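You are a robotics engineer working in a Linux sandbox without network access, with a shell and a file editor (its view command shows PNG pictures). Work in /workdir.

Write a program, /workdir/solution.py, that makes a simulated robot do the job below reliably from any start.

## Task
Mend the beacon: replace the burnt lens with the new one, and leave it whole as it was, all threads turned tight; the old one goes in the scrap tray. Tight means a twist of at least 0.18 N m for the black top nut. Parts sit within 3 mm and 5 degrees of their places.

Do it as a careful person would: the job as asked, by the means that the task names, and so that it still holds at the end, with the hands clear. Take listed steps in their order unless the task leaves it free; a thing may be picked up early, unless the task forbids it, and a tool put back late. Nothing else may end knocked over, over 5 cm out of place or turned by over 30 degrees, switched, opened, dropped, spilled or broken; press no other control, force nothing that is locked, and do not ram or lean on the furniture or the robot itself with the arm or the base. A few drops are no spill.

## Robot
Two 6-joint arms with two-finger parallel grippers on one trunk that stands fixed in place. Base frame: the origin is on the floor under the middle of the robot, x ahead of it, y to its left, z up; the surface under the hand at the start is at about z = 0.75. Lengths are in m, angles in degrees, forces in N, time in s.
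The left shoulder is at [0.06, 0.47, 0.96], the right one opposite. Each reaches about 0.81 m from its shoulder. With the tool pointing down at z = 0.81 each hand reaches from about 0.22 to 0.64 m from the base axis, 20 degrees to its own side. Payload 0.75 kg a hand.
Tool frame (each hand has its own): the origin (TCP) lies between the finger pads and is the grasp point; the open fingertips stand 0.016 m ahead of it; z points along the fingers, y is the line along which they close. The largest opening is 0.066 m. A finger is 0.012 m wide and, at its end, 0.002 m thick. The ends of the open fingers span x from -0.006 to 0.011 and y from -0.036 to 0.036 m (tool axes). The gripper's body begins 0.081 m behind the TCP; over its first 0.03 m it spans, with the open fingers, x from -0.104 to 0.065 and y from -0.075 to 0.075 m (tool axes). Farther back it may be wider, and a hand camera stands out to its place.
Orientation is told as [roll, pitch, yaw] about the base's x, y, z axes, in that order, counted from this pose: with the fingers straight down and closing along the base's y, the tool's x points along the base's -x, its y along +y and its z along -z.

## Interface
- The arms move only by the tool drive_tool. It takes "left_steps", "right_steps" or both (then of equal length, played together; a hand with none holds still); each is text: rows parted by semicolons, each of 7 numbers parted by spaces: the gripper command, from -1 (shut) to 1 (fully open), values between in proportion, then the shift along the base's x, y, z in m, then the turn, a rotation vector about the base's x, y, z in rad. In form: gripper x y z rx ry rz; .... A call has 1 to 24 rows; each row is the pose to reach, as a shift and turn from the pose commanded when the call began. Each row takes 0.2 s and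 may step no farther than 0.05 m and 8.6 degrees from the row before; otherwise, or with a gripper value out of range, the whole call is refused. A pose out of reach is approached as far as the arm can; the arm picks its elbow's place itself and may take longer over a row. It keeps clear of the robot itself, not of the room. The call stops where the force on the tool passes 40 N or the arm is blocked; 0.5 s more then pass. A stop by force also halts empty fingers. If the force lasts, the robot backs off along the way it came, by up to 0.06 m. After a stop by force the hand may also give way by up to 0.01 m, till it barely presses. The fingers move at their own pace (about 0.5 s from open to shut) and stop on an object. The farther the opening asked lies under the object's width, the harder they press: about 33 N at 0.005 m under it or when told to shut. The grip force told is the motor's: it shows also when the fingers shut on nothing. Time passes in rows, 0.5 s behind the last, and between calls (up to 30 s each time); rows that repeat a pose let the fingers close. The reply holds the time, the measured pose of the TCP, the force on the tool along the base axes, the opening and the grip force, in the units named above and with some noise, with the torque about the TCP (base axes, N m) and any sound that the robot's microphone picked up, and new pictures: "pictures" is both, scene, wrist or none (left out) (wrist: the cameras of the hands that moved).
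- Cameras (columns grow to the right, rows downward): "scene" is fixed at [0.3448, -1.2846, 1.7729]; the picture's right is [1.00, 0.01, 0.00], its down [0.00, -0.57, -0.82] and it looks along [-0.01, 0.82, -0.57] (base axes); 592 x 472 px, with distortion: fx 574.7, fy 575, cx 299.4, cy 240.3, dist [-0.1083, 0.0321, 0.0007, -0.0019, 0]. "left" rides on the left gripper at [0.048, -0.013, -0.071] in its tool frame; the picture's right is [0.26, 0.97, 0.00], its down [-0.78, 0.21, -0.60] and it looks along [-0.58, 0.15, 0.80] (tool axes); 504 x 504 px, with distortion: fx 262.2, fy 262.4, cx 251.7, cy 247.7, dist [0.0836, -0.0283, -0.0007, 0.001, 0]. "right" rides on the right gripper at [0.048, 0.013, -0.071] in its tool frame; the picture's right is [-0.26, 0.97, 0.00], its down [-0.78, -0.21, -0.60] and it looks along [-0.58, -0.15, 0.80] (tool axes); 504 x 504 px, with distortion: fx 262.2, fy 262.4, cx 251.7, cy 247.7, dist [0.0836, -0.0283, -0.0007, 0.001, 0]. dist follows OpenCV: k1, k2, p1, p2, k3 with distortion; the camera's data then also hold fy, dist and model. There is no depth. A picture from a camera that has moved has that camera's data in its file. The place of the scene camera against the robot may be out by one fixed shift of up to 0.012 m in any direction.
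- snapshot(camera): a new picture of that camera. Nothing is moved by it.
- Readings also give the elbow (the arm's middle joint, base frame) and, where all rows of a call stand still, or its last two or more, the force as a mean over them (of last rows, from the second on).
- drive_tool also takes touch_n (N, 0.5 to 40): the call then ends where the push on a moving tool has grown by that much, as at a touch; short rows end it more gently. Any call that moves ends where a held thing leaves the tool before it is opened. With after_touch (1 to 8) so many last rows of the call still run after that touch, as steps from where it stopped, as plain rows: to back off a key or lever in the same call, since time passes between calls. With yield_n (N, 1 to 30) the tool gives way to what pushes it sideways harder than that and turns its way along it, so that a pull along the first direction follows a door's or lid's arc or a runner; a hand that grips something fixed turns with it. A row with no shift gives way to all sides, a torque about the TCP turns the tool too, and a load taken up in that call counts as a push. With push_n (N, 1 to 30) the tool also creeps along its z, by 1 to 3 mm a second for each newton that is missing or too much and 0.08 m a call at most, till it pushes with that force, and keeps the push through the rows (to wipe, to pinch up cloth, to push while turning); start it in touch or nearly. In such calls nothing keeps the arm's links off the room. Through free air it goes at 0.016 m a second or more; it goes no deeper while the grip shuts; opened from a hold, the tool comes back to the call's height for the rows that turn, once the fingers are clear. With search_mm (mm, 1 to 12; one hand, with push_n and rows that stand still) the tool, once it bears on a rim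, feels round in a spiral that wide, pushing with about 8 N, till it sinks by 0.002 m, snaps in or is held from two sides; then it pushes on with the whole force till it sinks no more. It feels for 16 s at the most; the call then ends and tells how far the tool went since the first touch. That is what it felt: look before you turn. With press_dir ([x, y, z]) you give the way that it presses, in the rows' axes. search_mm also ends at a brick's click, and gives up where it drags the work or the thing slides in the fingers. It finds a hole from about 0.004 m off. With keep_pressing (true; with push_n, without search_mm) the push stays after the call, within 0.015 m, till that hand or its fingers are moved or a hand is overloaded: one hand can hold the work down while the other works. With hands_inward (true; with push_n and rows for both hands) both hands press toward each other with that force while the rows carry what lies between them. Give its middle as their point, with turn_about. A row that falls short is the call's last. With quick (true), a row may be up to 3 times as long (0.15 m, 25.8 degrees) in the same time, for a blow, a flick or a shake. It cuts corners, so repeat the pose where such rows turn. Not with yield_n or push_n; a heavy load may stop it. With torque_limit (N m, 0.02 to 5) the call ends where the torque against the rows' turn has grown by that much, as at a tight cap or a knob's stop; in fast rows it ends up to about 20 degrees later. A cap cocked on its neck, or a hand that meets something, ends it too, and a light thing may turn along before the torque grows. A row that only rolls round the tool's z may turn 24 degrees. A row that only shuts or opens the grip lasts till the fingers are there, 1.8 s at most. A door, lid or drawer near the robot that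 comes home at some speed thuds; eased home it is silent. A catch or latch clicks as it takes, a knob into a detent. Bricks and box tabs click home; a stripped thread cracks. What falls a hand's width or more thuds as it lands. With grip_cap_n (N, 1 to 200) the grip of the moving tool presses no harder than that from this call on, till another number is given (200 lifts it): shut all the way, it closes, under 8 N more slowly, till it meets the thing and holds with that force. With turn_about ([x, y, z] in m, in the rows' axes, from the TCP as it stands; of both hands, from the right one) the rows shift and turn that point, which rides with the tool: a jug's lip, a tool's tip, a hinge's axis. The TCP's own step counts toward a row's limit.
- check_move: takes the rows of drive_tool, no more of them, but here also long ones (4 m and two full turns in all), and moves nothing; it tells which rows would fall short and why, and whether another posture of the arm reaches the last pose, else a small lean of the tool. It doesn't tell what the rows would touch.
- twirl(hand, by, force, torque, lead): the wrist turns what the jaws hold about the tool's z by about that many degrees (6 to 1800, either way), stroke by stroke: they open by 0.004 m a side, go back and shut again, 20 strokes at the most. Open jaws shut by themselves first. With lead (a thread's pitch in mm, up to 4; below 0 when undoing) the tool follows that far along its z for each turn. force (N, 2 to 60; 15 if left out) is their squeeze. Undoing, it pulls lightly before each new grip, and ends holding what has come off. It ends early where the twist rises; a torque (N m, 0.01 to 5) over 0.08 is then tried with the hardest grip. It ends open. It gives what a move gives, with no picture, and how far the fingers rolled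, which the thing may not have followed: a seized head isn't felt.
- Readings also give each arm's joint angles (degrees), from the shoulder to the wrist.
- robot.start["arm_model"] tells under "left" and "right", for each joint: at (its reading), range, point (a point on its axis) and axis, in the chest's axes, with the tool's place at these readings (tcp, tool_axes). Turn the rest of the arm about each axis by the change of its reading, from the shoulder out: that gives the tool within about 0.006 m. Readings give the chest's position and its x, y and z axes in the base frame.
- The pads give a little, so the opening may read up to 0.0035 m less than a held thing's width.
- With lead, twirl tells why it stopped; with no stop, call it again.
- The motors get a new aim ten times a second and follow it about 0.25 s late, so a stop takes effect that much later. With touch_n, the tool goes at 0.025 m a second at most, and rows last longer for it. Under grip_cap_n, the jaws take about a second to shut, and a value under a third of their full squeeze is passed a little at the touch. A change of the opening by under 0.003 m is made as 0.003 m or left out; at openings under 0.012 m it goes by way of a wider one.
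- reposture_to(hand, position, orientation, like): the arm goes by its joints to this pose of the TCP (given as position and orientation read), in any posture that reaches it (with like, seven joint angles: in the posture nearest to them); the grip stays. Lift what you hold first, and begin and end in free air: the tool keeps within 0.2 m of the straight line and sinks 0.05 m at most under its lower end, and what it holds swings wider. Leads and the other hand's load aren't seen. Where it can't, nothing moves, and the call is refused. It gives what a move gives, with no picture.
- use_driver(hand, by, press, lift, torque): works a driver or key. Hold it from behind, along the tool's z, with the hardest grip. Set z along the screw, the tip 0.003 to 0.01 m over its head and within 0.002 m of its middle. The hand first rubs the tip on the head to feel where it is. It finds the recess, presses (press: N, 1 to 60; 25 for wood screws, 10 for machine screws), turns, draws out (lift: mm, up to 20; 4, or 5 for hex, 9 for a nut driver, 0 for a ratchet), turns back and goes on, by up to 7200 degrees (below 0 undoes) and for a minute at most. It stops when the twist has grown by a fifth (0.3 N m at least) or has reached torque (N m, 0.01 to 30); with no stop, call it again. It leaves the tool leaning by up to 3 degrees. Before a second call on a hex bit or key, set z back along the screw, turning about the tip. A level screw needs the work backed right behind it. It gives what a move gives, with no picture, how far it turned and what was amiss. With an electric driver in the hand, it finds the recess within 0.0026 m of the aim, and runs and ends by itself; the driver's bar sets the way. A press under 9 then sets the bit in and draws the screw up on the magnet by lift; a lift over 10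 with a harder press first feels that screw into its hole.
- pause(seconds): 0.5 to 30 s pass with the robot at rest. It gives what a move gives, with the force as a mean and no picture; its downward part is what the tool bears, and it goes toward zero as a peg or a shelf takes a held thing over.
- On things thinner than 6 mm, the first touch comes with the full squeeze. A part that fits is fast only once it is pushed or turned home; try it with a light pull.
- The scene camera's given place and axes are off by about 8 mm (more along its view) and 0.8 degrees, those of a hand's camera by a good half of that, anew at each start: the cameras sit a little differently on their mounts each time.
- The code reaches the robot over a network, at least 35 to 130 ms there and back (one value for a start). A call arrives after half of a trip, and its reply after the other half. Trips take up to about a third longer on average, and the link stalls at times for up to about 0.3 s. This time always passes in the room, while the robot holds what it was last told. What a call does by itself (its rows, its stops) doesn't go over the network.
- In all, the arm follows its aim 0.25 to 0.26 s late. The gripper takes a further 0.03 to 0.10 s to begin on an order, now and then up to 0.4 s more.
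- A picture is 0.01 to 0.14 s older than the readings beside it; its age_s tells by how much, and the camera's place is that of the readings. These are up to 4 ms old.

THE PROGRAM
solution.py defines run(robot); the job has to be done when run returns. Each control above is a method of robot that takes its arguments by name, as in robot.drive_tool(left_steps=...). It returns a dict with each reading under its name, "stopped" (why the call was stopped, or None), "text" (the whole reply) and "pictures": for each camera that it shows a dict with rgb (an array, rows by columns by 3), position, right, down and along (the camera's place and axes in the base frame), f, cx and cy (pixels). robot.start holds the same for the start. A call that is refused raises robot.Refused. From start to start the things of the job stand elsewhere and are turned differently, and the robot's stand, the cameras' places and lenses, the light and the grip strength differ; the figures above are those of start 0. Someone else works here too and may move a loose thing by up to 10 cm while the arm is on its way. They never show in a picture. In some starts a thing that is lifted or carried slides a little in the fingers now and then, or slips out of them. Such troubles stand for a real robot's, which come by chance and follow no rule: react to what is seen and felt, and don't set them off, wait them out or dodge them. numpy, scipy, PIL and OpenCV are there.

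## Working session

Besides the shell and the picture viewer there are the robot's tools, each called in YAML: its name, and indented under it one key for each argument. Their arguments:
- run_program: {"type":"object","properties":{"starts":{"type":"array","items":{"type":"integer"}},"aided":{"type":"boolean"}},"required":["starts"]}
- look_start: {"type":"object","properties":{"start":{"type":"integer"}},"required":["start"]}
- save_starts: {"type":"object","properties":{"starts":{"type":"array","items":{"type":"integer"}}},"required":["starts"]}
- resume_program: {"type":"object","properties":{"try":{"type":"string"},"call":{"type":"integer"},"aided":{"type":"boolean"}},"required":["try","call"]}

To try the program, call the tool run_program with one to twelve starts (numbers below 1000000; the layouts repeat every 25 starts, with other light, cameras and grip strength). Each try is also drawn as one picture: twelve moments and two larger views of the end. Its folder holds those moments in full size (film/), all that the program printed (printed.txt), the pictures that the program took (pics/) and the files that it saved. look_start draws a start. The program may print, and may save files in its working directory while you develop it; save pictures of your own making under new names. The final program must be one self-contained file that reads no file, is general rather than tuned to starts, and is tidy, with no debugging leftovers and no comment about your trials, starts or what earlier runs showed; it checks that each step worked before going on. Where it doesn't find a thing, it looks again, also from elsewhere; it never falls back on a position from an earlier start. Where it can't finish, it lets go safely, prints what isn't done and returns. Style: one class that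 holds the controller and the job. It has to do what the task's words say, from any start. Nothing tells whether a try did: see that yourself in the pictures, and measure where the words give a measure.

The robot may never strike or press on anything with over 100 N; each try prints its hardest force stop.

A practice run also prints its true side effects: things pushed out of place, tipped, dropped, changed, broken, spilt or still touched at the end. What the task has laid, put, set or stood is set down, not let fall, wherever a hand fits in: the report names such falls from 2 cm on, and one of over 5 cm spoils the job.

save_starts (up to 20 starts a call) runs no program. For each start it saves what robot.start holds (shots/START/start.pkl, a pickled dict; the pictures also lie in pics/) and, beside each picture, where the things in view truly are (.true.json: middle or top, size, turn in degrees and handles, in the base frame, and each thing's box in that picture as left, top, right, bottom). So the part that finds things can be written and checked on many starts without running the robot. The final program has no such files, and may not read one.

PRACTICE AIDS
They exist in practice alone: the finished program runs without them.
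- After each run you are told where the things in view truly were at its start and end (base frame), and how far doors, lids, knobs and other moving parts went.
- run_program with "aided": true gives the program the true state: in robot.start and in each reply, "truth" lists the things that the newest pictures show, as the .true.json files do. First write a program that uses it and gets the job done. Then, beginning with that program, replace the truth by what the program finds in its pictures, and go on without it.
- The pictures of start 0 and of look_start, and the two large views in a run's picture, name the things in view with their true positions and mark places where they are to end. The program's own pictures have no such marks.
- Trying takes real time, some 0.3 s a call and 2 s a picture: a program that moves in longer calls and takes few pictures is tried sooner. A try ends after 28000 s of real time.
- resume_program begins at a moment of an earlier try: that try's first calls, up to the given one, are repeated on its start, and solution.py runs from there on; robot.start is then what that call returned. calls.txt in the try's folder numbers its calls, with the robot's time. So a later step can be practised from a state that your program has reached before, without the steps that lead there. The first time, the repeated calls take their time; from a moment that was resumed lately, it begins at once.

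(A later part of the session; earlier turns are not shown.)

```bash
cd /workdir && cat src/a_geometry.py src/b_vision.py
```

```text
"""Replaces the burnt lens of a stack beacon with the new one.

The hand cameras find the things by their colours and measure them by their edges. The arms' own errors are learnt
from the same pictures. Every part is then moved by one routine that picks the hand, the grip and the way.
"""
import itertools
from collections import Counter
from types import SimpleNamespace

import cv2
import numpy as np
from scipy import ndimage
from scipy.spatial.transform import Rotation

HANDS = ("left", "right")
JOINTS = [0, 1, 3, 4, 5, 6]
UP = np.array([0.0, 0.0, 1.0])
TOOL_DOWN = np.diag([-1.0, 1.0, -1.0])
OPEN, PAD, GAZE = 0.066, np.array([0.002, 0.0, 0.009]), np.array([-0.3, 0.0, 0.95])
DEAD_BAND, SOFTNESS = np.radians([[0.30, 0.07, 0.51, 0.09, 0.11, 0.34], [0, 1.5, 1.5, 3.5, 2.8, 0]])
HEADINGS, LEANS = np.arange(16) * np.pi / 8, np.radians([0, 10, 20, 35, 50, -15, -30])
RIGHTING_LEANS = np.radians([70, 90, 110, 125, 140, 180, -160, -130, -110, -90, -70, -55, -40])
HOVER, CLEAR, LADEN_REACH, ASKEW, BARRED = 0.055, 0.188, 0.455, np.radians(20), 100.0

TABLE, PLATFORM_FRONT, PLATFORM_TOP, CELL = 0.75, 0.165, 0.92, 0.005
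LAMP_BACK, LAMP_LOW, HOOK_BACK, HOOK_LOW, SHELF_BACK, SHELF_GAP = 0.35, 1.02, 0.18, 1.09, 0.26, 0.04
MAP_X, MAP_Y = np.arange(0.15, 0.8, CELL), np.arange(-0.65, 0.6, CELL)
CELLS = np.array(list(itertools.product(MAP_X, MAP_Y, [TABLE])))
LOOKOUTS = (0.24, 0.05, -0.4), (0.35, 0.0, 0.5), (0.55, 0.05, -0.5), (0.5, 0.25, 0.0), (0.33, 0.25, -0.8)

PLATE_HALF, PLATE_LOW, PLATE_TOP, FLANGE_R, SOCKET_TOP = 0.055, 0.002, 0.012, 0.030, 0.036
LENS_R, BAND, HOLE_R, ROD_R, ROD_TOP = 0.025, 0.003, 0.0037, 0.003, 0.166
NUT_R, NECK_R, NECK_H, PITCH, THREAD_TURNS = 0.0135, 0.009, 0.011, 0.001, 6.3
LIGHT_PRESS = {"push_n": 3, "press_dir": [0, 0, -1]}
TRAY_HALF, TRAY_FLOOR, DISH_FLARE = 0.06, 0.004, 0.38
HEIGHT = {"green": 0.032, "burnt": 0.032, "new": 0.032, "red": 0.032, "sounder": 0.024, "nut": 0.022,
          "tray": 0.028, "dish": 0.042, "beacon": 0.1}
RADIUS = {**dict.fromkeys(HEIGHT, LENS_R), "nut": NUT_R, "tray": TRAY_HALF, "dish": 0.074}
GRIP_HEIGHT = {**dict.fromkeys(HEIGHT, 0.020), "sounder": 0.0145, "nut": 0.016, "beacon": 0.141}
TITLE = {name: name + " lens" * (name in ("green", "burnt", "new", "red")) for name in HEIGHT}
BROKEN, MENDED = (["green", lens, "red", "sounder", "nut"] for lens in ("burnt", "new"))

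WOOD, GREEN, RED, ORANGE, BROWN, WHITE, GREY, BLACK, PLAIN = range(9)
PAINT = {"green": GREEN, "burnt": BROWN, "new": ORANGE, "red": RED, "sounder": WHITE, "nut": BLACK,
         "tray": RED, "dish": PLAIN, "beacon": GREEN}
DARK, BRIGHT, COOL, PALE, REDDER, ANY = range(6)


# ---- rigid motions; most of these also take arrays of poses

def pose(rotation=np.eye(3), position=(0, 0, 0)):
    out = np.zeros(np.broadcast_shapes(np.shape(rotation)[:-2], np.shape(position)[:-1]) + (4, 4))
    out[..., :3, :3], out[..., :3, 3], out[..., 3, 3] = rotation, position, 1
    return out


def turn(vector):
    return Rotation.from_rotvec(np.reshape(vector, (-1, 3))).as_matrix().reshape(np.shape(vector) + (3,))


def yawed(angle):
    return turn(np.multiply.outer(angle, UP))


def pitched(angle):
    return turn(np.multiply.outer(angle, [0, 1, 0]))


def tool_rotation(heading, lean=0.0):
    """Fingers down, the camera looking toward heading; lean swings the fingertips that way."""
    return yawed(heading) @ pitched(-lean) @ TOOL_DOWN


def inverse(T):
    return np.linalg.inv(T)


def apply(T, points):
    origin = T[..., None, :3, 3] if np.ndim(points) > 1 else T[..., :3, 3]
    return points @ np.swapaxes(T[..., :3, :3], -1, -2) + origin


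def nudge(x):
    return pose(turn(x[3:6]), x[:3])


def gap(goal, T):
    """Shift and turn, along the outer frame's axes, that lead from T to goal."""
    return np.r_[goal[:3, 3] - T[:3, 3], Rotation.from_matrix(goal[:3, :3] @ T[:3, :3].T).as_rotvec()]


def shifted(T, shift):
    return pose(T[..., :3, :3], T[..., :3, 3] + shift)


def length(v):
    return np.linalg.norm(v, axis=-1)


def unit(v):
    return v / (length(v)[..., None] + 1e-12)


def grid(*axes):
    return np.stack(np.meshgrid(*axes, indexing="ij"), -1).reshape(-1, len(axes))


def ring(n):
    a = np.arange(n) * 2 * np.pi / n
    return np.c_[np.cos(a), np.sin(a), 0 * a]


def jacobian(function, x, h=1e-5):
    y = function(x)
    return y, np.stack([(function(x + step) - y) / h for step in h * np.eye(len(x))], 1)


# ---- arm kinematics: all joint angles are zero where the arm stands straight up

def chain(arm, q):
    """The tool's pose, the six joint axes and a point on each."""
    R, at, axes, points = np.eye(3), arm.shoulder + 0 * q[..., :3], [], []
    for i, (axis, link) in enumerate(zip(np.eye(3)[[2, 1, 1, 2, 1, 2]], arm.links)):
        R = R @ turn(q[..., i, None] * axis)
        axes.append(R @ axis)
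        points.append(at)
        at = at + link * R[..., 2]
    return pose(R, at), np.stack(axes, -2), np.stack(points, -2)


def forward(arm, q):
    return chain(arm, q)[0]


def motions(arm, q):
    """Shift and turn of the tool for a unit turn of each joint, as columns."""
    T, axes, points = chain(arm, q)
    return np.c_[np.cross(axes, T[:3, 3] - points), axes].T


def backward(arm, T):
    """Joint angles for the tool pose T, elbow up; out of reach the elbow comes out straight."""
    upper, lower, hand = arm.links[[1, 2, 4]]
    x, y, z = np.moveaxis(T[..., :3, 3] - hand * T[..., :3, 2] - arm.shoulder, -1, 0)
    bend = np.arccos(np.clip((x * x + y * y + z * z - upper ** 2 - lower ** 2) / (2 * upper * lower), -1, 1))
    swing = np.arctan2(y, x)
    lift = np.arctan2(np.hypot(x, y), z) - np.arctan2(lower * np.sin(bend), upper + lower * np.cos(bend))
    M = pitched(-lift - bend) @ yawed(-swing) @ T[..., :3, :3]
    return np.stack([swing, lift, bend, np.arctan2(M[..., 1, 2], M[..., 0, 2]), np.arccos(M[..., 2, 2].clip(-1, 1)),
                     np.arctan2(M[..., 2, 1], -M[..., 2, 0])], -1)


# ---- pictures

def make_view(picture):
    u, _, vt = np.linalg.svd(np.array([picture[k] for k in ("right", "down", "along")], float).T)
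    image = cv2.GaussianBlur(np.asarray(picture["rgb"], np.float32), (0, 0), 0.7)
    return SimpleNamespace(T=pose(u @ vt, picture["position"]), f=np.array([picture["f"], picture["fy"]]),
                           centre=np.array([picture["cx"], picture["cy"]]), dist=np.array(picture["dist"], float),
                           image=image, masks=colour_masks(image), blind=np.zeros(image.shape[:2], bool))


def colour_masks(image):
    """Which pixels may be of each colour, judged against the table's wood so that the light doesn't matter."""
    r, g, b = np.moveaxis(image, -1, 0)
    warm = (r > 1.3 * b) & (r < 2.6 * b) & (g > 1.1 * b) & (r > 1.05 * g) & (r < 1.7 * g) & (g > 50)
    wood = np.median(image[warm], 0) if warm.mean() > 0.01 else np.array([200, 160, 115])
    r, g, b = np.moveaxis(np.log((image + 6) / (wood + 6)), -1, 0)
    red, yellow, light = r - g, g - b, (r + g + b) / 3
    neutral = (abs(red + 0.24) < 0.15) & (abs(yellow + 0.34) < 0.16)
    sooty = (abs(red + 0.1) < 0.3) & (yellow < 0.2) & (light < -0.85)
    return np.array([(abs(red) < 0.09) & (abs(yellow) < 0.12) & (light > -0.8),
                     (red < -0.35) & (yellow > -0.05),
                     (red > 0.3) & (yellow < np.where(red > 0.55, 0.3, 0.13)),
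                     (red > 0.12) & (red < 0.55) & (yellow > 0.14) & (light > -1.15),
                     (red > 0.1) & (red < np.where(light < -1.2, 0.6, 0.36)) & (yellow < 0.3) & (light < -0.65),
                     neutral & (light > -0.55),
                     neutral & (light > -0.85) & (light < 0.05),
                     sooty | (red < 0) & (yellow < -0.15) & (light < -0.6),
                     sooty | (red < 0) & (red > -0.45) & (yellow < -0.15)])


def to_pixels(view, points):
    """Pixels of points given in the camera's frame."""
    a, b = np.moveaxis((points[..., :2] / np.maximum(points[..., 2:], 1e-3)).clip(-1.8, 1.8), -1, 0)
    k1, k2, p1, p2, k3 = view.dist
    r2 = np.minimum(a * a + b * b, 2.2)
    g = 1 + r2 * (k1 + r2 * (k2 + r2 * k3))
    return np.stack([a * g + 2 * p1 * a * b + p2 * (r2 + 2 * a * a),
                     b * g + 2 * p2 * a * b + p1 * (r2 + 2 * b * b)], -1) * view.f + view.centre


def colours(view, pixels):
    flat = pixels.reshape(len(pixels), -1, 2).astype(np.float32)
    out = cv2.remap(view.image, flat[..., 0], flat[..., 1], cv2.INTER_LINEAR, borderMode=cv2.BORDER_REPLICATE)
    return out.reshape(*pixels.shape[:-1], 3)


def marked(mask, pixels):
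    x, y = np.moveaxis(pixels.round().astype(int), -1, 0)
    return mask[y.clip(0, mask.shape[0] - 1), x.clip(0, mask.shape[1] - 1)]


def in_sight(view, pixels):
    return ((pixels > 4) & (pixels < np.array(view.blind.shape[::-1]) - 5)).all(-1) & ~marked(view.blind, pixels)


def cover(view, points):
    """Marks the hull of these points (camera frame) as hiding what lies behind."""
    mask = np.zeros(view.blind.shape, np.uint8)
    cv2.fillConvexPoly(mask, cv2.convexHull(to_pixels(view, points).round().astype(np.int32)), 1)
    view.blind |= cv2.dilate(mask, np.ones((7, 7), np.uint8)) > 0


# ---- what the things look like; each stands on its own frame's origin

def seat_height(stack):
    return SOCKET_TOP + sum(HEIGHT[name] for name in stack)


def skin(name, stack):
    """Patches of a thing's surface, each as points, their normals and its colour."""
    def wall(r, middle, colour):
        out = np.vstack([ring(20)] * 2)
        return r * out + np.repeat([middle - 0.004, middle + 0.004], 20)[:, None] * UP, out, colour

    def ends(r, low, high, colour):
        points = np.vstack([k * r * ring(8) + z * UP for z in (low, high) for k in (0.5, 0.8)])
        return points, np.repeat([-UP, UP], 16, 0), colour

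    if name == "beacon":
        plate = 0.046 * ring(20) + PLATE_TOP * UP, unit(ring(20) + 0.6 * UP), GREY
        return [plate] + [wall(LENS_R, seat_height(stack[:i]) + HEIGHT[part] / 2, PAINT[part])
                          for i, part in enumerate(stack) if part in ("green", "new", "red")]
    if name == "tray":
        points = grid(*[np.linspace(-0.052, 0.052, 5)] * 2, [HEIGHT[name] / 2])
        return [(points, 0 * points + UP, RED)]
    if name == "nut":
        parts = wall(NUT_R, 0.0165, BLACK), wall(NECK_R, 0.0055, BLACK), ends(NUT_R, NECK_H, HEIGHT[name], BLACK)
        return [(np.vstack([p[0] for p in parts]), np.vstack([p[1] for p in parts]), BLACK)]
    if name in ("sounder", "dish"):
        return [ends(RADIUS[name], 0, HEIGHT[name], PAINT[name])]
    return [wall(LENS_R, HEIGHT[name] / 2, PAINT[name]), ends(LENS_R, 0, HEIGHT[name], PLAIN)]


def likeness(view, name, stack, poses):
    """How well the colours agree with the thing at each pose (thing to camera), with other colours around it."""
    halo = 1.3 * np.hypot(RADIUS[name] * (1.4 if name == "tray" else 1), HEIGHT[name] / 2) * ring(16)
    pixels = to_pixels(view, apply(poses, HEIGHT[name] / 2 * UP)[:, None] + halo)
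    counts = [(in_sight(view, pixels), ~marked(view.masks[PAINT[name]], pixels))]
    for points, normals, colour in skin(name, stack):
        points = apply(poses, points)
        facing = (normals @ np.swapaxes(poses[:, :3, :3], 1, 2) * unit(points)).sum(-1)
        pixels = to_pixels(view, points)
        seen = in_sight(view, pixels) & (facing < (-0.5 if colour in (BLACK, PLAIN) else -0.2))
        counts.append((seen, marked(view.masks[colour], pixels)))
    return np.min([((seen & right).sum(1) + 0.6) / (seen.sum(1) + 1) for seen, right in counts], 0)


def attitudes(name, step=20):
    """The ways a thing may stand or lie on the table."""
    if name in ("beacon", "tray", "dish"):
        return yawed(np.radians(np.arange(0, 90, 90 if name == "dish" else 15)))
    lying = yawed(np.radians(np.arange(0, 360 if name == "nut" else 180, step))) @ pitched(np.pi / 2)
    return np.concatenate([pitched(np.array([0, np.pi] if name == "nut" else [0])), lying])


# Outlines are rows of point (3), tangent (3), outward direction (3) and the kind of contrast there.

def edge(points, tangent, outward, kind):
    out = np.empty((len(points), 10))
    out[:, :3], out[:, 3:6], out[:, 6:9], out[:, 9] = points, tangent, outward, kind
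    return out


def circle(r, z, kind, n=48):
    return edge(r * ring(n) + z * UP, np.cross(UP, ring(n)), ring(n), kind)


def facing_side(rows, eye):
    return (unit(eye - rows[:, :3]) * rows[:, 6:9]).sum(1)


def near_rim(r, z, eye, outward, kind):
    rows = circle(r, z, kind)
    rows = rows[facing_side(rows, eye) > 0.08]
    rows[:, 6:9] = outward * UP
    return rows


def far_rim(r, z, eye, kind):
    rows = circle(r, z, kind)
    return rows[facing_side(rows, eye) < -0.05]


def flanks(r, low, high, eye, kind, n=6):
    reach = np.hypot(*eye[:2])
    a = np.repeat(np.arctan2(eye[1], eye[0]) + np.array([-1, 1]) * np.arccos(r / max(reach, r)), n)
    out = np.c_[np.cos(a), np.sin(a), 0 * a]
    rows = edge(r * out + np.tile(np.linspace(low, high, n), 2)[:, None] * UP, UP, out, kind)
    return rows if reach > 1.1 * r else rows[:0]


def square(half, low, high, eye, kind):
    sides = []
    for out in ring(4):
        along = np.cross(UP, out)
        points = half * (out + np.linspace(-0.84, 0.84, 16)[:, None] * along)
        sides.append(edge(points + (low if eye @ out > half else high) * UP, along, out, kind))
    return np.vstack(sides)


def drum(r, low, high, eye, kind, band=0.0):
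    """A cylinder's silhouette; of one with black ends, the edges of its coloured wall where that shows."""
    rows = [flanks(r, low + 0.003, high - 0.003, eye, ANY if band else kind, 4)] * bool(length(eye[:2]) > abs(eye[2]))
    for z, outward in ((low, -1), (high, 1)):
        face_shows = (eye[2] - z) * outward > 0
        if face_shows:
            rows += [far_rim(r, z, eye, kind)] + [circle(HOLE_R, z, ANY, 12)] * bool(r == LENS_R and length(eye) < 0.2)
        if band or not face_shows:
            rows.append(near_rim(r, z - outward * band, eye, outward, BRIGHT if band else kind))
    return np.vstack(rows)


def unhidden(edges, eye, cylinders, behind=0):
    """The edge points with none of the cylinders (radius, low, high) before them or, if asked, behind them."""
    p = edges[:, :3]
    d = eye - p
    dz = np.where(abs(d[:, 2]) < 1e-9, 1e-9, d[:, 2])
    nearest = -(p[:, :2] * d[:, :2]).sum(1) / ((d[:, :2] ** 2).sum(1) + 1e-12)
    free = np.ones(len(p), bool)
    for r, low, high in cylinders:
        a, b = (low + 3e-4 - p[:, 2]) / dz, (high - 3e-4 - p[:, 2]) / dz
        first, last = np.maximum(np.minimum(a, b), -behind), np.minimum(np.maximum(a, b), 1)
        passes = length(p[:, :2] + np.clip(nearest, first, last)[:, None] * d[:, :2])
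        own = (abs(length(p[:, :2]) - r) < 1e-3) & (p[:, 2] > low - 1e-3) & (p[:, 2] < high + 1e-3)
        free &= (last <= first) | (passes > np.where(own, r - 2e-4, r + 1e-3))
    return edges[free]


def outline(name, stack, eye):
    """The edges that a thing shows to an eye at this place in its own frame."""
    top = HEIGHT[name]
    if name == "tray":
        return square(TRAY_HALF, 0, top, eye, REDDER)
    if name == "dish":
        return circle(RADIUS[name], top, COOL)
    if name == "nut":
        solids = (NUT_R, NECK_H, top), (NECK_R, 0, NECK_H)
        return unhidden(np.vstack([drum(*solid, eye, DARK) for solid in solids]), eye, solids, behind=1)
    if name == "sounder":
        return drum(LENS_R, 0, top, eye, PALE)
    if name != "beacon":
        return drum(LENS_R, 0, top, eye, DARK, band=0 if name == "burnt" else BAND)
    top = seat_height(stack[:4])
    edges = [square(PLATE_HALF, PLATE_LOW, PLATE_TOP, eye, COOL), circle(FLANGE_R, PLATE_TOP, DARK),
             flanks(LENS_R, SOCKET_TOP + 0.004, top - 0.004, eye, ANY, 10)]
    if "sounder" in stack:
        edges += [far_rim(LENS_R, top, eye, PALE), near_rim(LENS_R, top - HEIGHT["sounder"], eye, -1, BRIGHT)]
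    else:
        edges += [far_rim(LENS_R, top, eye, DARK), near_rim(LENS_R, top - BAND, eye, 1, BRIGHT)]
    cap = (NUT_R, top + NECK_H, ROD_TOP + 0.018) if "nut" in stack else (ROD_R, top, ROD_TOP)
    return unhidden(np.vstack(edges), eye, [(LENS_R, PLATE_TOP, top), cap])


def finger_outline(width):
    """The straight edges that both fingers show to their hand's camera, in the tool frame."""
    lines = (((-0.00155, 0.0, 0.016), (-0.364, 0.101, -1), np.linspace(0.002, 0.060, 20), (-1, -1, 0)),
             ((-0.00155, 0.0, 0.016), (1, 0, 0), np.linspace(0.002, 0.0077, 6), (0, -1, 1)),
             ((0.00816, 0.00203, 0.016), (0.203, 0.430, -1), np.linspace(0.003, 0.036, 14), (1, 1, 1)))
    return np.vstack([edge((start + steps[:, None] * along + [0, width / 2, 0]) * side, along * side, out * side, DARK)
                      for side in np.array([[1, 1, 1], [1, -1, 1]]) for start, along, steps, out in lines])


def finger_hulls(width):
    corners = np.array([(-0.002, 0, 0.016), (0.0085, 0, 0.016), (0.0085, 0.002, 0.016), (-0.026, 0.007, -0.052),
                        (0.021, 0.006, -0.045), (0.021, 0.03, -0.042), (-0.026, 0.03, -0.052)]) + [0, width / 2, 0]
    return corners, corners * [1, -1, 1]


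# ---- fitting outlines to a picture

def project(view, T, edges):
    """Pixels and outward normals of edges; T leads from their frame to the camera's."""
    at, ahead, outside = (to_pixels(view, apply(T, edges[:, :3] + 1e-4 * d)) for d in (0, edges[:, 3:6], edges[:, 6:9]))
    normals = unit((ahead - at)[:, ::-1] * [1, -1])
    return at, normals * np.sign(((outside - at) * normals).sum(1))[:, None]


def contrast(inside, outside, kind):
    a, b = inside.mean(-1), outside.mean(-1)
    level, step = (a + b) / 2 + 25, inside - outside
    tint = inside / (a[..., None] + 25) - outside / (b[..., None] + 25)
    return np.choose(kind.astype(int), [(b - a) / level, (a - b) / level, tint[..., 2] - tint[..., 0],
                                        step[..., 2] / level, 0.5 * (tint[..., 0] - tint[..., 1]),
                                        np.sqrt((step ** 2).mean(-1)) / level])


def find_edges(view, at, normals, kind, reach):
    """How far along each normal the matching edge lies, and how clear it is."""
    s = np.arange(-reach - 2, reach + 2.01, 0.5)
    line = at[:, None] + s[:, None] * normals[:, None]
    across = (normals[:, ::-1] * [1, -1])[:, None]
    profile = sum(colours(view, line + k * across) for k in (-1, 0, 1)) / 3
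    g, s = contrast(profile[:, :-4], profile[:, 4:], kind[:, None]), s[2:-2]
    peaks = np.zeros_like(g)
    peaks[:, 1:-1] = np.where((g[:, 1:-1] >= g[:, :-2]) & (g[:, 1:-1] > g[:, 2:]), g[:, 1:-1], 0)
    best = np.argmax(np.minimum(peaks, 0.25 + 0.1 * peaks) * np.exp(-0.5 * (s / reach) ** 2), 1)
    rows = np.arange(len(at))
    near = profile[rows[:, None], (best[:, None] + np.arange(-3, 8)).clip(0, profile.shape[1] - 1)]
    step = near[:, -1] - near[:, 0]
    share = (((near - near[:, :1]) * step[:, None]).sum(-1) / ((step ** 2).sum(-1)[:, None] + 1e-6)).clip(0, 1)
    return s[best] + 2.75 - 0.5 * share.sum(1), peaks[rows, best]


def fit(view, edges_from, T, spread, reaches=(10, 8, 5, 3, 2, 2)):
    """Moves the pose T (thing to camera), within spread, till the outline lies on the picture's edges."""
    x, prior = np.zeros(6), np.diag(np.asarray(spread, float) ** -2)
    for reach in reaches:
        now = T @ nudge(x)
        edges = edges_from(inverse(now)[:3, 3])
        at, normals = project(view, now, edges)
        seen = in_sight(view, at)
        if seen.sum() < 12:
            return SimpleNamespace(T=T, score=0.0, share=0.0)
        edges, at, normals = edges[seen], at[seen], normals[seen]
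        offset, clear = find_edges(view, at, normals, edges[:, 9], reach)
        found, trust = at + offset[:, None] * normals, np.clip(clear / 0.12, 0, 1) * (clear > 0.03)
        miss, J = jacobian(lambda x: ((to_pixels(view, apply(T @ nudge(x), edges[:, :3])) - found) * normals).sum(1), x)
        step = np.zeros(6)
        for i in range(6):
            weight = 4 * trust / (1 + ((miss + J @ step) / max(0.6, reach * 0.6 ** (i + 1))) ** 2) ** 2
            information = J.T @ (J * weight[:, None])
            step = -np.linalg.solve(information + prior, J.T @ (weight * miss) + prior @ x)
        x = x + step
    good = (abs(miss + J @ step) < 1.2) & (trust > 0.3)
    return SimpleNamespace(T=T @ nudge(x), score=good.mean(), share=seen.mean(), edges=edges, good=good,
                           covariance=np.linalg.inv(information + prior))


def best_shift(view, T, edges, shifts):
    """Of the shifts (camera frame), the one that lays the edges best on the picture."""
    normals = 2.0 * project(view, T, edges)[1][:, None]
    at = to_pixels(view, apply(T, edges[:, :3])[:, None] + shifts)
    merit = contrast(colours(view, at - normals), colours(view, at + normals), edges[:, 9:]).clip(-0.1, 0.3)
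    return shifts[np.where(in_sight(view, at), merit, 0.05).mean(0).argmax()]


def measure(view, name, stack, T, span, tilt=0.1):
    """Fits a thing that shows within span pixels of where the pose T (thing to camera) has it."""
    edges = outline(name, stack, inverse(T)[:3, 3])
    middle = apply(T, edges[:, :3].mean(0))
    steps = np.arange(-span, span + 1, 2.0) * middle[2] / view.f[0]
    flat = grid(steps, steps, [0])
    seen = middle + best_shift(view, T, edges, np.vstack([(middle + flat) * k - middle for k in (0.93, 1, 1.07)]))
    T = pose(turn(np.cross(unit(middle), unit(seen)))) @ shifted(T, unit(middle) * (length(seen) - length(middle)))
    spread = [0.02] * 3 + [tilt, tilt, 0.15 if name in ("beacon", "tray") else 1e-4]
    return fit(view, lambda eye: outline(name, stack, eye), T, spread, (8, 6, 4, 3, 2, 2))


def follow(view, name, T, slides):
    """Fits a held part, which is where it was unless it fits plainly better nearby or after one of the slides."""
    best = fit(view, lambda eye: outline(name, [], eye), T, [0.003] * 3 + [0.05, 0.05, 1e-4], (4, 3, 2, 2))
    near = measure(view, name, [], T, 16)
    best = near if near.score > best.score + 0.08 else best
    if best.score > 0.75:
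        return best
    far = measure(view, name, [], shifted(T, best_shift(view, T, outline(name, [], inverse(T)[:3, 3]), slides)), 6)
    return far if far.score > best.score + 0.15 else best


def detect(view, name, stack, to_camera, spots):
    """The best fit of a thing at any of these spots on the table, or None."""
    middle = HEIGHT[name] / 2 * UP
    spots = spots + middle
    pixels = to_pixels(view, apply(to_camera, spots))
    painted = view.masks[[patch[2] for patch in skin(name, stack)]].any(0)
    painted = ndimage.maximum_filter(painted, 31 if name == "beacon" else 5)
    spots = spots[in_sight(view, pixels) & marked(painted, pixels)]
    if not len(spots):
        return None
    poses = np.array([to_camera @ pose(R, spots - R @ middle) for R in attitudes(name)])
    merit, fits = np.array([likeness(view, name, stack, T) for T in poses]), []
    for _ in range(4):
        near = length(spots - spots[merit.max(0).argmax()]) < 0.025
        local = np.where(near, merit, 0)
        for i in np.argsort(-local.max(1))[:6]:
            if local[i].max() > max(0.5, local.max() - 0.25):
                fits.append(measure(view, name, stack, poses[i, local[i].argmax()], 6, tilt=0.15))
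        merit[:, near] = 0
    for found in fits:
        height = apply(inverse(to_camera) @ found.T, middle)[2] - TABLE - middle[2]
        found.merit = found.score * likeness(view, name, stack, found.T[None])[0] * (found.share > 0.6) \
            * (-0.045 < height < 0.07)
    return max((found for found in fits if found.merit > 0.45), key=lambda found: found.merit, default=None)
```

```bash
cd /workdir && sed -n 1,520p src/c_job.py
```

```text
# ---- what the planner works with

def upright(position):
    return pose(position=position)


def rest_pose(side):
    return pose(tool_rotation(-side, 0.1), [0.21, 0.33 * side, 1.07])


def holding(name, lean):
    """A part's pose in the frame of a tool that grips it with this lean against its axis."""
    R, height = tool_rotation(0, lean).T, GRIP_HEIGHT[name] if np.cos(lean) > -0.5 else HEIGHT[name] / 2
    return pose(R, PAD * [name != "nut", 1, 1] - height * R[:, 2])


def middle_of(name, place):
    return apply(place, HEIGHT[name] / 2 * UP)


def centred(name, rotation, middle):
    return pose(rotation, middle - HEIGHT[name] / 2 * rotation[..., 2])


def flipped(name, place):
    return place @ pose(pitched(np.pi), HEIGHT[name] * UP)


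def aligned(rotation, axis):
    """The rotation, tilted a little so that its z lies along axis."""
    return turn(np.cross(rotation[:3, 2], axis)) @ rotation[:3, :3]


def settled(name, place):
    """A measured pose, less the tilt that is only noise. Of the parts, only the nut has a top and a bottom."""
    if place[2, 2] < -0.3 and name != "nut":
        place = flipped(name, place)
    axis = place[:3, 2]
    true = np.sign(axis[2]) * UP if abs(axis[2]) > 0.993 else unit(axis * [1, 1, 0]) if abs(axis[2]) < 0.2 else axis
    return centred(name, aligned(place, true), middle_of(name, place))


def hull_of(radius, height):
    return np.vstack([radius * ring(24), radius * ring(24) + height * UP])


def hand_spheres():
    """The open hand as rows of centre (tool frame) and radius."""
    fingers = [tip + t * (root - tip) for hull in finger_hulls(OPEN) for tip, root in zip(hull[[0, 1, 2, 0]], hull[3:])
               for t in (0, 0.12, 0.26, 0.42, 0.6, 0.85, 1.2)]
    body = grid([-0.08, -0.04, 0, 0.04], [-0.05, 0, 0.05], [-0.106], [0.025])
    return np.vstack([np.c_[fingers, np.zeros(len(fingers))], body, [0.05, 0, -0.085, 0.022], [0, 0, -0.15, 0.05]])


def distance_to(solid, points):
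    """A solid is a pose and, in its frame, a square's half width, a radius around that, and its lower and upper end."""
    T, half, radius, low, high = solid
    x, y, z = np.moveaxis(apply(inverse(T), points), -1, 0)
    side = np.hypot((abs(x) - half).clip(0), (abs(y) - half).clip(0)) - radius
    return np.hypot(side.clip(0), np.maximum(low - z, z - high).clip(0))


def distance_to_wall(dish, points):
    depth = dish[2, 3] + HEIGHT["dish"] - points[..., 2]
    wall = RADIUS["dish"] - DISH_FLARE * depth.clip(0)
    return np.hypot(length(points[..., :2] - dish[:2, 3]) - wall, np.minimum(depth, 0))


def cell(points):
    x, y = (np.moveaxis(points[..., :2] - [MAP_X[0], MAP_Y[0]], -1, 0) / CELL).round().astype(int)
    return x.clip(0, len(MAP_X) - 1), y.clip(0, len(MAP_Y) - 1)


def penalty(value, fine, least):
    return ((fine - value) / (fine - least)).clip(0, 2) ** 2 + BARRED * (value < least)


def cheapest(cost):
    return np.unravel_index(cost.argmin(), cost.shape)


def require(condition, trouble):
    if not condition:
        raise RuntimeError(trouble)


class BeaconRepair:
    def __init__(self, robot):
        self.robot, self.random = robot, np.random.default_rng(0)
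        self.arms = [self.make_arm(hand) for hand in HANDS]
        self.read(robot.start)
        # For each arm six joint offsets and a shift of its foot; then the beacon's x, y, z and turn.
        spread = np.r_[np.radians([1.2, 1.0, 1.2, 3.0, 2.5, 3.0]), 0.004, 0.004, 0.003]
        self.state, self.covariance = np.zeros(22), np.diag(np.r_[spread, spread, np.zeros(4)] ** 2)
        self.stack, self.unscrewed, self.tight, self.cocked = list(BROKEN), 0.0, False, False
        self.places = {name: upright([0.4, 0.0, TABLE]) for name in ("new", "tray")}
        self.missing, self.home, self.dish, self.failed_grips = {"beacon", "new", "tray"}, None, None, []
        self.votes = np.zeros((len(MAP_X), len(MAP_Y)))
        self.vote(self.votes)
        self.surveyed, self.checked, self.heading, self.troubles = False, False, 0.0, Counter()

    # ---- readings and the calibrated arms

    def make_arm(self, hand):
        start, first = self.robot.start, 9 * HANDS.index(hand)
        model, chest = start["arm_model"][hand], np.array(start["chest position"])
        points = chest + np.array(model["point"])[JOINTS]
        T = pose(np.transpose(model["tool_axes"]), chest + model["tcp"])
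        links = length(np.diff([points[1], points[2], points[4], T[:3, 3]], axis=0))
        arm = SimpleNamespace(hand=hand, side=np.sign(points[1, 1]), shoulder=points[1], errors=slice(first, first + 9),
                              links=np.array([0, *links[:2], 0, links[2], 0]), grip=1.0, part=None, held=None,
                              origin=None, resting=True, mounts=[])
        q = arm.sighted = backward(arm, T)
        arm.signs = np.sign((chain(arm, q)[1] * np.array(model["axis"])[JOINTS]).sum(1))
        arm.zero = q - arm.signs * np.radians(model["at"])[JOINTS]
        arm.limits = np.sort(arm.signs * np.radians(np.add(model["range"], [2, -2]))[JOINTS].T + arm.zero, 0)
        arm.mount = inverse(forward(arm, q)) @ make_view(start["pictures"][hand]).T
        return arm

    def read(self, reply):
        """Takes in a reply; the tool's pose, which is told more finely, refines the joint angles."""
        for arm in self.arms:
            told = {key[len(arm.hand) + 1:]: value for key, value in reply.items() if key.startswith(arm.hand)}
            q = arm.signs * np.radians(told["joint angles"])[JOINTS] + arm.zero
            rotation = Rotation.from_euler("xyz", told["orientation"], degrees=True).as_matrix() @ TOOL_DOWN
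            weight = np.array([20, 20, 20, 4, 4, 4])
            miss, J = weight * gap(pose(rotation, told["position"]), forward(arm, q)), weight[:, None] * motions(arm, q)
            arm.q, arm.angles = q + np.linalg.solve(J.T @ J + np.eye(6), J.T @ miss), list(told["joint angles"])
            arm.width, arm.push, arm.twist = told["width"], told["contact_force"][2], told["torque"][2]
        return reply

    def tool(self, arm, q=None, state=None):
        """Where the tool truly is at the joint readings q."""
        errors = (self.state if state is None else state)[arm.errors]
        return shifted(forward(arm, (arm.q if q is None else q) + errors[:6]), errors[6:])

    def joints_for(self, arm, goal):
        errors = self.state[arm.errors]
        return backward(arm, shifted(goal, -errors[6:])) - errors[:6]

    def camera(self, view, state=None):
        return self.tool(view.arm, view.q, state) @ view.arm.mount

    def beacon(self, state=None):
        state = self.state if state is None else state
        return pose(yawed(state[21]), state[18:21])

    def on_rod(self, height):
        return upright(self.state[18:21] + height * UP)

    def about_rod(self, angle):
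        return self.on_rod(0) @ pose(yawed(angle)) @ inverse(self.on_rod(0))

    def at_rod(self, place):
        return length(place[:2, 3] - self.state[18:20]) < 0.02

    def facing_beacon(self, T):
        return pose(T[..., :3, :3], self.state[18:21] - 0.225 * T[..., :3, 2])

    def seat(self, name):
        """The height in the beacon at which a part sits, or will sit."""
        below = self.stack[:self.stack.index(name)] if name in self.stack else self.stack
        return seat_height(below) + (name == "nut") * PITCH * np.clip(self.unscrewed, 0, THREAD_TURNS)

    def load(self, arm):
        return self.tool(arm) @ arm.held

    def azimuth(self, arm, point):
        return np.arctan2(*(point - arm.shoulder)[1::-1])

    # ---- moving

    def give(self, arm, q):
        """How far each joint sags under the weight it bears, and how far friction holds it back."""
        T, axes, points = chain(arm, q)
        wrist, tip = ((np.cross(UP, point - points) * axes).sum(1) for point in (points[4], T[:3, 3]))
        sag = -np.radians(0.7) * wrist - (SOFTNESS + np.radians(3.3) * (arm.part == "beacon")) * tip
        return sag, DEAD_BAND + np.minimum(0.62 * abs(sag), 0.02) * np.eye(6)[1]

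    def anchor(self, arm):
        """Commands the pose that the arm is in; rows count from the commanded pose, which a stop leaves unknown."""
        arm.command = forward(arm, arm.q + self.give(arm, arm.q)[0])
        angles = Rotation.from_matrix(arm.command[:3, :3] @ TOOL_DOWN).as_euler("xyz", degrees=True)
        self.read(self.robot.reposture_to(hand=arm.hand, position=arm.command[:3, 3].tolist(),
                                          orientation=angles.tolist(), like=arm.angles))

    def drive(self, arm, track, **options):
        """Sends the joints along track, each led by its sag and friction. Tells why it stopped, if it did."""
        for first in range(0, len(track), 24):
            last, aims, lead = arm.q, [], backward(arm, arm.command) - arm.q
            slack = lead - self.give(arm, arm.q)[0]
            for q in np.clip(track[first:first + 24], *arm.limits):
                way = np.sign(q - last) * (abs(q - last) > 2e-4)
                last = np.where(way != 0, q, last)
                sag, band = self.give(arm, last)
                slack = np.where(way != 0, way * np.clip(way * slack, 0.9 * band, band + 0.005), slack)
                lead = lead + np.clip(slack + sag - lead, -0.04, 0.04)
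                aims.append(forward(arm, last + lead))
            rows = ";".join(" ".join(f"{v:.6f}" for v in (arm.grip, *gap(aim, arm.command))) for aim in aims)
            reply = self.read(self.robot.drive_tool(**{f"{arm.hand}_steps": rows}, **options))
            arm.command, stopped = aims[-1], reply["stopped"] or "out of reach" in reply["text"]
            if stopped or "push_n" in options:
                self.anchor(arm)
            if arm.part and arm.width < 1.3 * RADIUS[arm.part]:
                name, arm.part = arm.part, None
                self.lose(name, self.load(arm)[:3, 3])
                raise RuntimeError(f"the {TITLE[name]} slipped out of the fingers")
            if stopped:
                return stopped
        return None

    def between(self, arm, start, end, t):
        """Joint angles at the fractions t of the tool's straight way between two postures."""
        start, end, t = start[..., None, :], end[..., None, :], t[:, None]
        a, b = (self.tool(arm, q)[..., :3, 3] for q in (start, end))
        return self.joints_for(arm, pose(self.tool(arm, start + t * (end - start))[..., :3, :3], a + t * (b - a)))

    def line(self, arm, start, end, pace):
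        way = gap(self.tool(arm, end), self.tool(arm, start))
        rows = int(1.5 * max(length(way[:3]) / pace, length(way[3:]) / 0.1, length(end - start) / 0.12)) + 1
        t = np.linspace(0, 1, rows + 1)[1:]
        return self.between(arm, start, end, t * t * (3 - 2 * t))

    def move(self, arm, goal, pace=0.015, **options):
        return self.drive(arm, self.line(arm, arm.q, self.joints_for(arm, goal), pace), **options)

    def rise(self, arm, height, pace=0.015, **options):
        return self.move(arm, shifted(self.tool(arm), height * UP), pace, **options)

    def reach(self, arm, goal, pace=0.015, **options):
        """Goes straight to goal and makes up for what the soft joints leave out."""
        for _ in range(3):
            require(not self.move(arm, goal, pace, **options), "the hand met something")
            miss = gap(goal, self.tool(arm))[:3]
            if length(miss) < 0.002:
                return
        require(length(miss * [0.5, 0.5, 1]) < 0.005, "the hand didn't get to its place")

    def aim(self, arm, point, target):
        """Swings a point (tool frame) over target with the wrist alone, whose joints make the finest steps."""
        for _ in range(6):
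            miss, J = jacobian(lambda q: (apply(self.tool(arm, q), point) - target)[:2], arm.q)
            if length(miss) < 0.0005:
                return
            self.drive(arm, [arm.q - np.r_[0, 0, 0, 0.85 * np.linalg.solve(J[:, 3:5], miss).clip(-0.03, 0.03), 0]])

    def open(self, arm):
        arm.grip, arm.part = 1.0, None
        self.drive(arm, [arm.q])

    def shut(self, arm, name, force):
        arm.grip = -1.0
        self.drive(arm, [arm.q] * 3, grip_cap_n=force)
        return abs(arm.width + 0.0015 - 2 * RADIUS[name]) < 0.004

    def lower(self, arm, floor):
        """Lowers the load till it stands on something, and tells how far above the height floor that is."""
        height = self.load(arm)[2, 3] - floor
        for force in (4, 4, 8, 8, 14):
            goal = min(height, 0) - 0.006
            stopped = self.rise(arm, goal - height, 0.003, touch_n=force)
            height = self.load(arm)[2, 3] - floor
            if (stopped or height > goal + 0.003) and height < 0.0005 * force:
                break
        return height

    # ---- planning

    def solids(self, arm):
        """What the hand keeps clear of. A lamp hangs over the back of the table and a shelf stands at its left end."""
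        beacon, top = self.beacon(), seat_height(self.stack[:4])
        doubt = min(0.1, 0.01 + 2 * np.sqrt(self.covariance[18, 18])) * ("beacon" in self.missing)
        front, side = self.corner
        return [(upright(TABLE * UP), 2, 0, -1, 0), (upright([PLATFORM_FRONT - 1, 0, 0]), 1, 0, 0, PLATFORM_TOP),
                (upright([front + LAMP_BACK + 1, 0, 0]), 1, 0, LAMP_LOW, 2),
                (upright([front + HOOK_BACK + 1, side + SHELF_GAP + 1, 0]), 1, 0, HOOK_LOW, 2),
                (upright([front + SHELF_BACK + 1, side + SHELF_GAP + 1, 0]), 1, 0, 0, 2),
                (rest_pose(-arm.side) @ upright([-0.02, 0, 0]), 0, 0.1, -0.25, 0.016),
                (beacon, PLATE_HALF, 0, -0.03, PLATE_TOP), (beacon, 0, LENS_R + doubt, 0, top),
                (beacon, 0, NUT_R + doubt, 0, ROD_TOP + 0.018 * ("nut" in self.stack) + min(doubt, 0.03)),
                *[(place, 0, RADIUS[name], 0, HEIGHT[name]) for name, place in self.places.items()
                  if name != "tray" and name not in self.missing]]

    def strain(self, arm, q, loaded=False):
        """What postures cost: little with joints and hand well clear, BARRED or more where they are out of bounds."""
        spare = np.minimum(q - arm.limits[0], arm.limits[1] - q).min(-1)
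        cost = (penalty(spare, 0.25, 0.03) + 2 * penalty(q[..., 2], 0.75, 0.33) + penalty(q[..., 4], 0.6, 0.25)
                + penalty(-abs(q[..., 3]), -0.5, -1.8) + 0.05 * q[..., 5] ** 2)
        possible, spheres, errors = cost < BARRED, HAND_SPHERES, self.state[arm.errors]
        if loaded:
            size = np.hypot(RADIUS[arm.part], HEIGHT[arm.part] / 2)
            spheres = np.vstack([spheres, np.r_[middle_of(arm.part, arm.held), size]])
        T, _, joints = chain(arm, q[possible] + errors[:6])
        forearm = joints[:, 4:5] + np.array([[0], [0.3], [0.6]]) * (joints[:, 2:3] - joints[:, 4:5])
        points = np.concatenate([apply(T, spheres[:, :3]), forearm], 1) + errors[6:]
        radii = np.r_[spheres[:, 3], 0.05, 0.045, 0.045]
        near = sum(2 * penalty((distance_to(solid, points) - radii).min(1), 0.02, 0.002) for solid in self.solids(arm))
        if self.dish is not None:
            near += 25 * (1 - (distance_to_wall(self.dish, points) - radii).min(1) / 0.014).clip(0, 1.2) ** 2
        over_clutter = (1 - (self.space[cell(points)] - radii) / 0.015).clip(0, 1)
        low = ((TABLE + 0.07 + radii - points[..., 2]) / 0.04).clip(0, 1) ** 2
        cost[possible] += near + (over_clutter * low) @ (0.1 + 300 * radii)
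        return cost

    def rate(self, arm, poses):
        """The strain of tool poses; once a trouble recurs, chance has a say, so that the choice changes."""
        cost = self.strain(arm, self.joints_for(arm, poses))
        return cost + 0.3 * (max(self.troubles.values(), default=1) - 1) * self.random.random(cost.shape)

    def travel(self, arm, goal):
        """Takes the best way to goal by two corners, each above or drawn back from an end. The other arm makes room."""
        def corners(T, scatter):
            back, height = grid([0, 0.07, 0.15], [0, 0.9, 0.97, 1.03]).T[..., None]
            homeward = unit(np.array([0, 0.2 * arm.side, T[2, 3]]) - T[:3, 3])
            shift = back * homeward + (height - T[2, 3]).clip(0) * UP
            return self.joints_for(arm, shifted(T, shift + self.random.normal(0, scatter, shift.shape)))

        def leg_cost(start, end):
            strain = self.strain(arm, self.between(arm, start, end, np.linspace(0, 1, 17)[1:]), bool(arm.part))
            far = length((self.tool(arm, end) - self.tool(arm, start))[..., :3, 3]) + 0.02 * length(end - start)
            return far * (1 + strain.mean(-1)) + BARRED * (strain.max(-1) > worst)

        for other in self.arms:
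            if other is not arm:
                self.rest(other)
        worst = self.strain(arm, arm.q[None], bool(arm.part))[0] + BARRED / 2
        end, least, stops = self.joints_for(arm, goal), BARRED, None
        for scatter in (0, 0.02, 0.04, 0.04, 0.07, 0.07, 0.1, 0.1):
            first, second = corners(self.tool(arm), scatter), corners(goal, scatter)
            cost = leg_cost(arm.q, first)[:, None] + leg_cost(first[:, None], second) + leg_cost(second, end)
            if cost.min() < least:
                least, stops = cost.min(), [arm.q, first[cheapest(cost)[0]], second[cheapest(cost)[1]], end]
            if least < 1 + 10 * scatter:
                break
        require(stops, "there is no clear way for the hand")
        arm.resting = False
        legs = [self.line(arm, a, b, 0.035) for a, b in zip(stops, stops[1:]) if length(b - a) > 1e-3]
        require(not self.drive(arm, np.vstack(legs or [end])), "the hand met something on its way")

    def rest(self, arm):
        if not arm.resting:
            self.travel(arm, rest_pose(arm.side))
            arm.resting = True

    def grips(self, arm, places, held):
        """For each place and heading, the tool's pose with a part so held standing there, and what that costs."""
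        T = places[:, None] @ pose(yawed(HEADINGS)) @ inverse(held)
        lean = np.arccos(np.clip(-T[..., 2, 2], -1, 1))
        cost, steep = np.full(lean.shape, BARRED), T[lean < 1]
        if self.at_rod(places[0]):
            lift = self.state[20] + CLEAR + 0.03 - steep[:, 2:3, 3]
            ways, askew = [shifted(steep, lift * UP), self.facing_beacon(steep)], 6 * lean ** 2 + 15 * lean ** 4
        else:
            ways, askew = [shifted(steep, HOVER * UP), steep @ upright(-HOVER * UP)], 1.5 * lean ** 2
        cost[lean < 1] = self.rate(arm, np.array([steep, *ways])).sum(0)
        for failed in self.failed_grips:
            cost += 8 * (length((T - failed)[..., :3, 3]) < 0.03) * (T[..., :3, 1] @ failed[:3, 1]) ** 8
        return T, cost + askew

    def spots(self, room, clear):
        """Places on the table with this much room around them, clear of the beacon and the loose things."""
        spots = grid(MAP_X[::4], MAP_Y[::4], [TABLE])
        free = self.room[cell(spots)] > room
        for axis in (self.state[18:20], self.state[18:20] if self.home is None else self.home):
            free &= length(spots[:, :2] - axis) > clear
        for name in self.places.keys() - self.missing:
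            free &= length((spots - middle_of(name, self.places[name]))[:, :2]) > room + 0.02 + RADIUS[name]
        require(free.any(), "there is no room on the table")
        return spots[free]

    def berths(self):
        """Places where the beacon can stand aside; a corner of its plate may jut out over the table's edge."""
        self.vote(100 * (distance_to((self.beacon(), PLATE_HALF, 0.02, -1, 1), CELLS) == 0))
        spots = self.spots(0.052, 0.12)
        plate = spots[:, None] + grid(*[np.linspace(-PLATE_HALF, PLATE_HALF, 7)] * 2, [0]) @ yawed(-self.state[21])
        (front, side), x, y = self.corner, plate[..., 0], plate[..., 1]
        juts = (x > PLATFORM_FRONT + 0.015) & ((x < front + 0.035) | (y > side - 0.04))
        return spots, penalty((self.room[cell(plate)] + 0.008 * juts).min(1), 0.025, 0.004)

    def parking(self, name, origin, goal):
        """Some places where a part may stand or lie on its way from origin to goal, and what each costs."""
        spots = self.spots(0.033, 0.11)
        room, cost = self.room[cell(spots)], 3 * (length(spots - origin) + length(spots - goal))
        cost += penalty(room, 0.07, 0.033) + 8 * ((room < 0.04) | (length(spots - self.state[18:21]) < 0.125))
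        order = np.argsort(cost)
        keep = np.r_[order[:30], self.random.permutation(order[30:])[:50]]
        lying = centred(name, yawed(HEADINGS[::2]) @ pitched(np.pi / 2), spots[keep[::4], None] + RADIUS[name] * UP)
        return np.vstack([upright(spots[keep]), *lying]), np.r_[cost[keep], np.repeat(cost[keep[::4]] + 3, 8)]

    # ---- looking

    def look(self, arm):
        view = make_view(self.robot.snapshot(camera=arm.hand)["pictures"][arm.hand])
        view.arm, view.q = arm, arm.q
        if len(arm.mounts) < 3:
            self.calibrate_camera(arm, view)
        for hull in finger_hulls(arm.width):
            cover(view, apply(inverse(arm.mount), hull))
        if arm.part:
            seen = follow(view, arm.part, inverse(arm.mount) @ arm.held, SLIDES @ arm.mount[:3, :3])
            if seen.score > 0.6:
                arm.held = arm.mount @ seen.T
            cover(view, apply(inverse(arm.mount) @ arm.held, hull_of(RADIUS[arm.part], HEIGHT[arm.part])))
        return view

    def calibrate_camera(self, arm, view):
        """Finds how the camera sits on its mount from the outline of the fingers."""
        edges, T = finger_outline(arm.width), inverse(forward(arm, arm.q)) @ view.T
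        across, deep = np.arange(-0.012, 0.0121, 0.001), np.arange(-0.021, 0.0211, 0.0015)
        shift = best_shift(view, inverse(T), edges[edges[:, 2] > -0.01], grid(across, across, deep) @ T[:3, :3])
        arm.mounts.append(fit(view, lambda eye: edges, shifted(inverse(T), shift), [0.004] * 3 + [0.005] * 3))
        best = max(arm.mounts, key=lambda mount: mount.score)
        if best.score > 0.7:
            arm.mount = inverse(best.T)

    def view_of(self, arm, target, swing=0.0, lean=0.25, distance=0.26):
        """Looks at target as nearly from that side, with that lean and from that far as the arm well can."""
        swings, leans, distances = grid(swing + np.arange(-1.2, 1.3, 0.3), lean + np.arange(-0.2, 0.7, 0.2),
                                        distance + np.arange(-0.06, 0.2, 0.06)).T
        R = tool_rotation(self.azimuth(arm, target) + swings, leans)
        T = pose(R, target - R @ arm.mount[:3, 3] - distances[:, None] * (R @ GAZE))
        cost = self.rate(arm, T) + 2 * (swings - swing) ** 2 + 2 * abs(leans - lean) + 10 * abs(distances - distance)
        if cost.min() < BARRED:
            self.travel(arm, T[cost.argmin()])
        return self.look(arm)

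    def nearest_arms(self, point):
        return sorted(self.arms, key=lambda arm: length(point - arm.shoulder))

    def search(self, hint):
        """Views of the place hinted at from several sides, then of the whole table."""
        near, far = self.nearest_arms(hint)
        for arm, swing in ((near, 0), (near, 1.2), (near, -1.2), (far, 0)):
            yield self.view_of(arm, hint, swing, distance=0.32)
        for arm in (far, near):
            for x, y, swing in LOOKOUTS:
                yield self.view_of(arm, np.array([x, y * arm.side, TABLE]), swing * arm.side, 0.2, 0.38)

    def locate(self, view, name, seen, expected):
        """The pose that a fit stands for. Only a drum's outline tells its distance and tilt well."""
        eye, place = self.camera(view)[:3, 3], settled(name, self.camera(view) @ seen.T)
        rotation, middle = place[:3, :3], middle_of(name, place)
        height = max(middle[2], TABLE + HEIGHT[name] / 2 - 0.003)
        if RADIUS[name] != LENS_R:
            rotation = aligned(place, UP) if name == "tray" else expected[:3, :3]
            height = middle_of(name, expected)[2]
        return centred(name, rotation, eye + (middle - eye) * (height - eye[2]) / (middle[2] - eye[2]))

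    def confirm(self, view, name, place, span):
        """The pose of a thing that shows within span pixels of where it is expected, or None."""
        seen = measure(view, name, self.stack, inverse(self.camera(view)) @ place, span)
        if seen.score > 0.6 and likeness(view, name, self.stack, seen.T[None])[0] > 0.45:
            return self.locate(view, name, seen, place)
        return None

    def study(self, name, middle):
        """Takes a closer look at what seems to be a missing thing. Tells its pose, or None."""
        if name == "nut":
            return self.study_nut(middle)
        for swing in (0, 0.9, -0.9):
            view = self.view_of(self.nearest_arms(middle)[0], middle, swing, 0.4, 0.17 + 2 * RADIUS[name])
            self.chart(view)
            found = self.spot(view, name, length((CELLS - middle)[:, :2]) < 0.04)
            if found:
                return self.locate(view, name, found, self.places[name])
        return None

    def study_nut(self, middle):
        """One outline fits two attitudes of the nut, so it is looked at from two sides. Tells its pose, or None."""
        views = [self.view_of(self.nearest_arms(middle)[0], middle, swing, 0.55, 0.17) for swing in (-0.8, 0.8)]
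        cameras, rotations = np.array([self.camera(view) for view in views]), attitudes("nut", 10)
        fits = [[measure(view, "nut", [], inverse(camera) @ centred("nut", R, middle), 24, tilt=1e-3)
                 for view, camera in zip(views, cameras)] for R in rotations]
        scores = np.array([[seen.score for seen in pair] for pair in fits]).prod(1)
        rays = unit(middle_of("nut", cameras @ [seen.T for seen in fits[scores.argmax()]]) - cameras[:, :3, 3])
        across = np.eye(3) - rays[:, :, None] * rays[:, None]
        middle = middle + np.linalg.solve(across.sum(0) + 0.03 * np.eye(3),
                                          np.einsum("kij,kj->i", across, cameras[:, :3, 3] - middle))
        middle[2] = max(middle[2], TABLE + 0.011 + 0.0025 * (scores.argmax() > 1))
        return centred("nut", rotations[scores.argmax()], middle) if scores.max() > 0.45 else None

    def is_on_rod(self, view, name, within):
        place = self.on_rod(self.seat(name))
        seen = self.confirm(view, name, place, 4)
        return seen is not None and length(seen[:3, 3] - place[:3, 3]) < within

    def shows(self, view, place, radius, colour):
        """Whether the ground in a circle around place has this colour, as far as it is in sight."""
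        pixels = to_pixels(view, apply(inverse(self.camera(view)) @ place, np.vstack([radius * ring(36), [0, 0, 0]])))
        seen = in_sight(view, pixels)
        return (seen & ~marked(view.masks[colour], pixels)).sum() <= 0.2 * seen.sum()

    def sight_beacon(self, view):
        to_camera = inverse(self.camera(view))
        seen = measure(view, "beacon", self.stack, to_camera @ self.beacon(), 6)
        if seen.score < 0.7 or "beacon" in self.missing:
            seen = detect(view, "beacon", self.stack, to_camera, CELLS) or seen
        return seen.score > 0.6 and self.learn(view, seen)

    def learn(self, view, seen):
        """Refines the arm's errors and the beacon's place by a fit of the beacon, unless that makes no sense."""
        def miss(state):
            return gap(inverse(self.camera(view, state) @ seen.T) @ self.beacon(state) @ quarters, np.eye(4))

        arm, turned = view.arm, inverse(self.beacon()) @ self.camera(view) @ seen.T
        quarters = pose(yawed(np.round(np.arctan2(turned[1, 0], turned[0, 0]) * 2 / np.pi) * np.pi / 2))
        noise = 4 * seen.covariance + np.diag([3e-4] * 3 + [2e-3] * 3) ** 2
        drift = np.zeros(22)
        drift[arm.errors] = np.r_[0.0007 + 0.002 * abs(view.q - arm.sighted), [2e-4] * 3]
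        for slid, twisted in ((0.001, 0.02), (0.05, 0.5)):
            drift[18:] = slid, slid, 0, twisted
            state, covariance = self.state, self.covariance + np.diag(drift ** 2)
            for _ in range(3):
                y, H = jacobian(miss, state)
                y, weight = y + H @ (self.state - state), np.linalg.inv(H @ covariance @ H.T + noise)
                gain = covariance @ H.T @ weight
                state = self.state - gain @ y
            if y @ weight @ y < 40:
```

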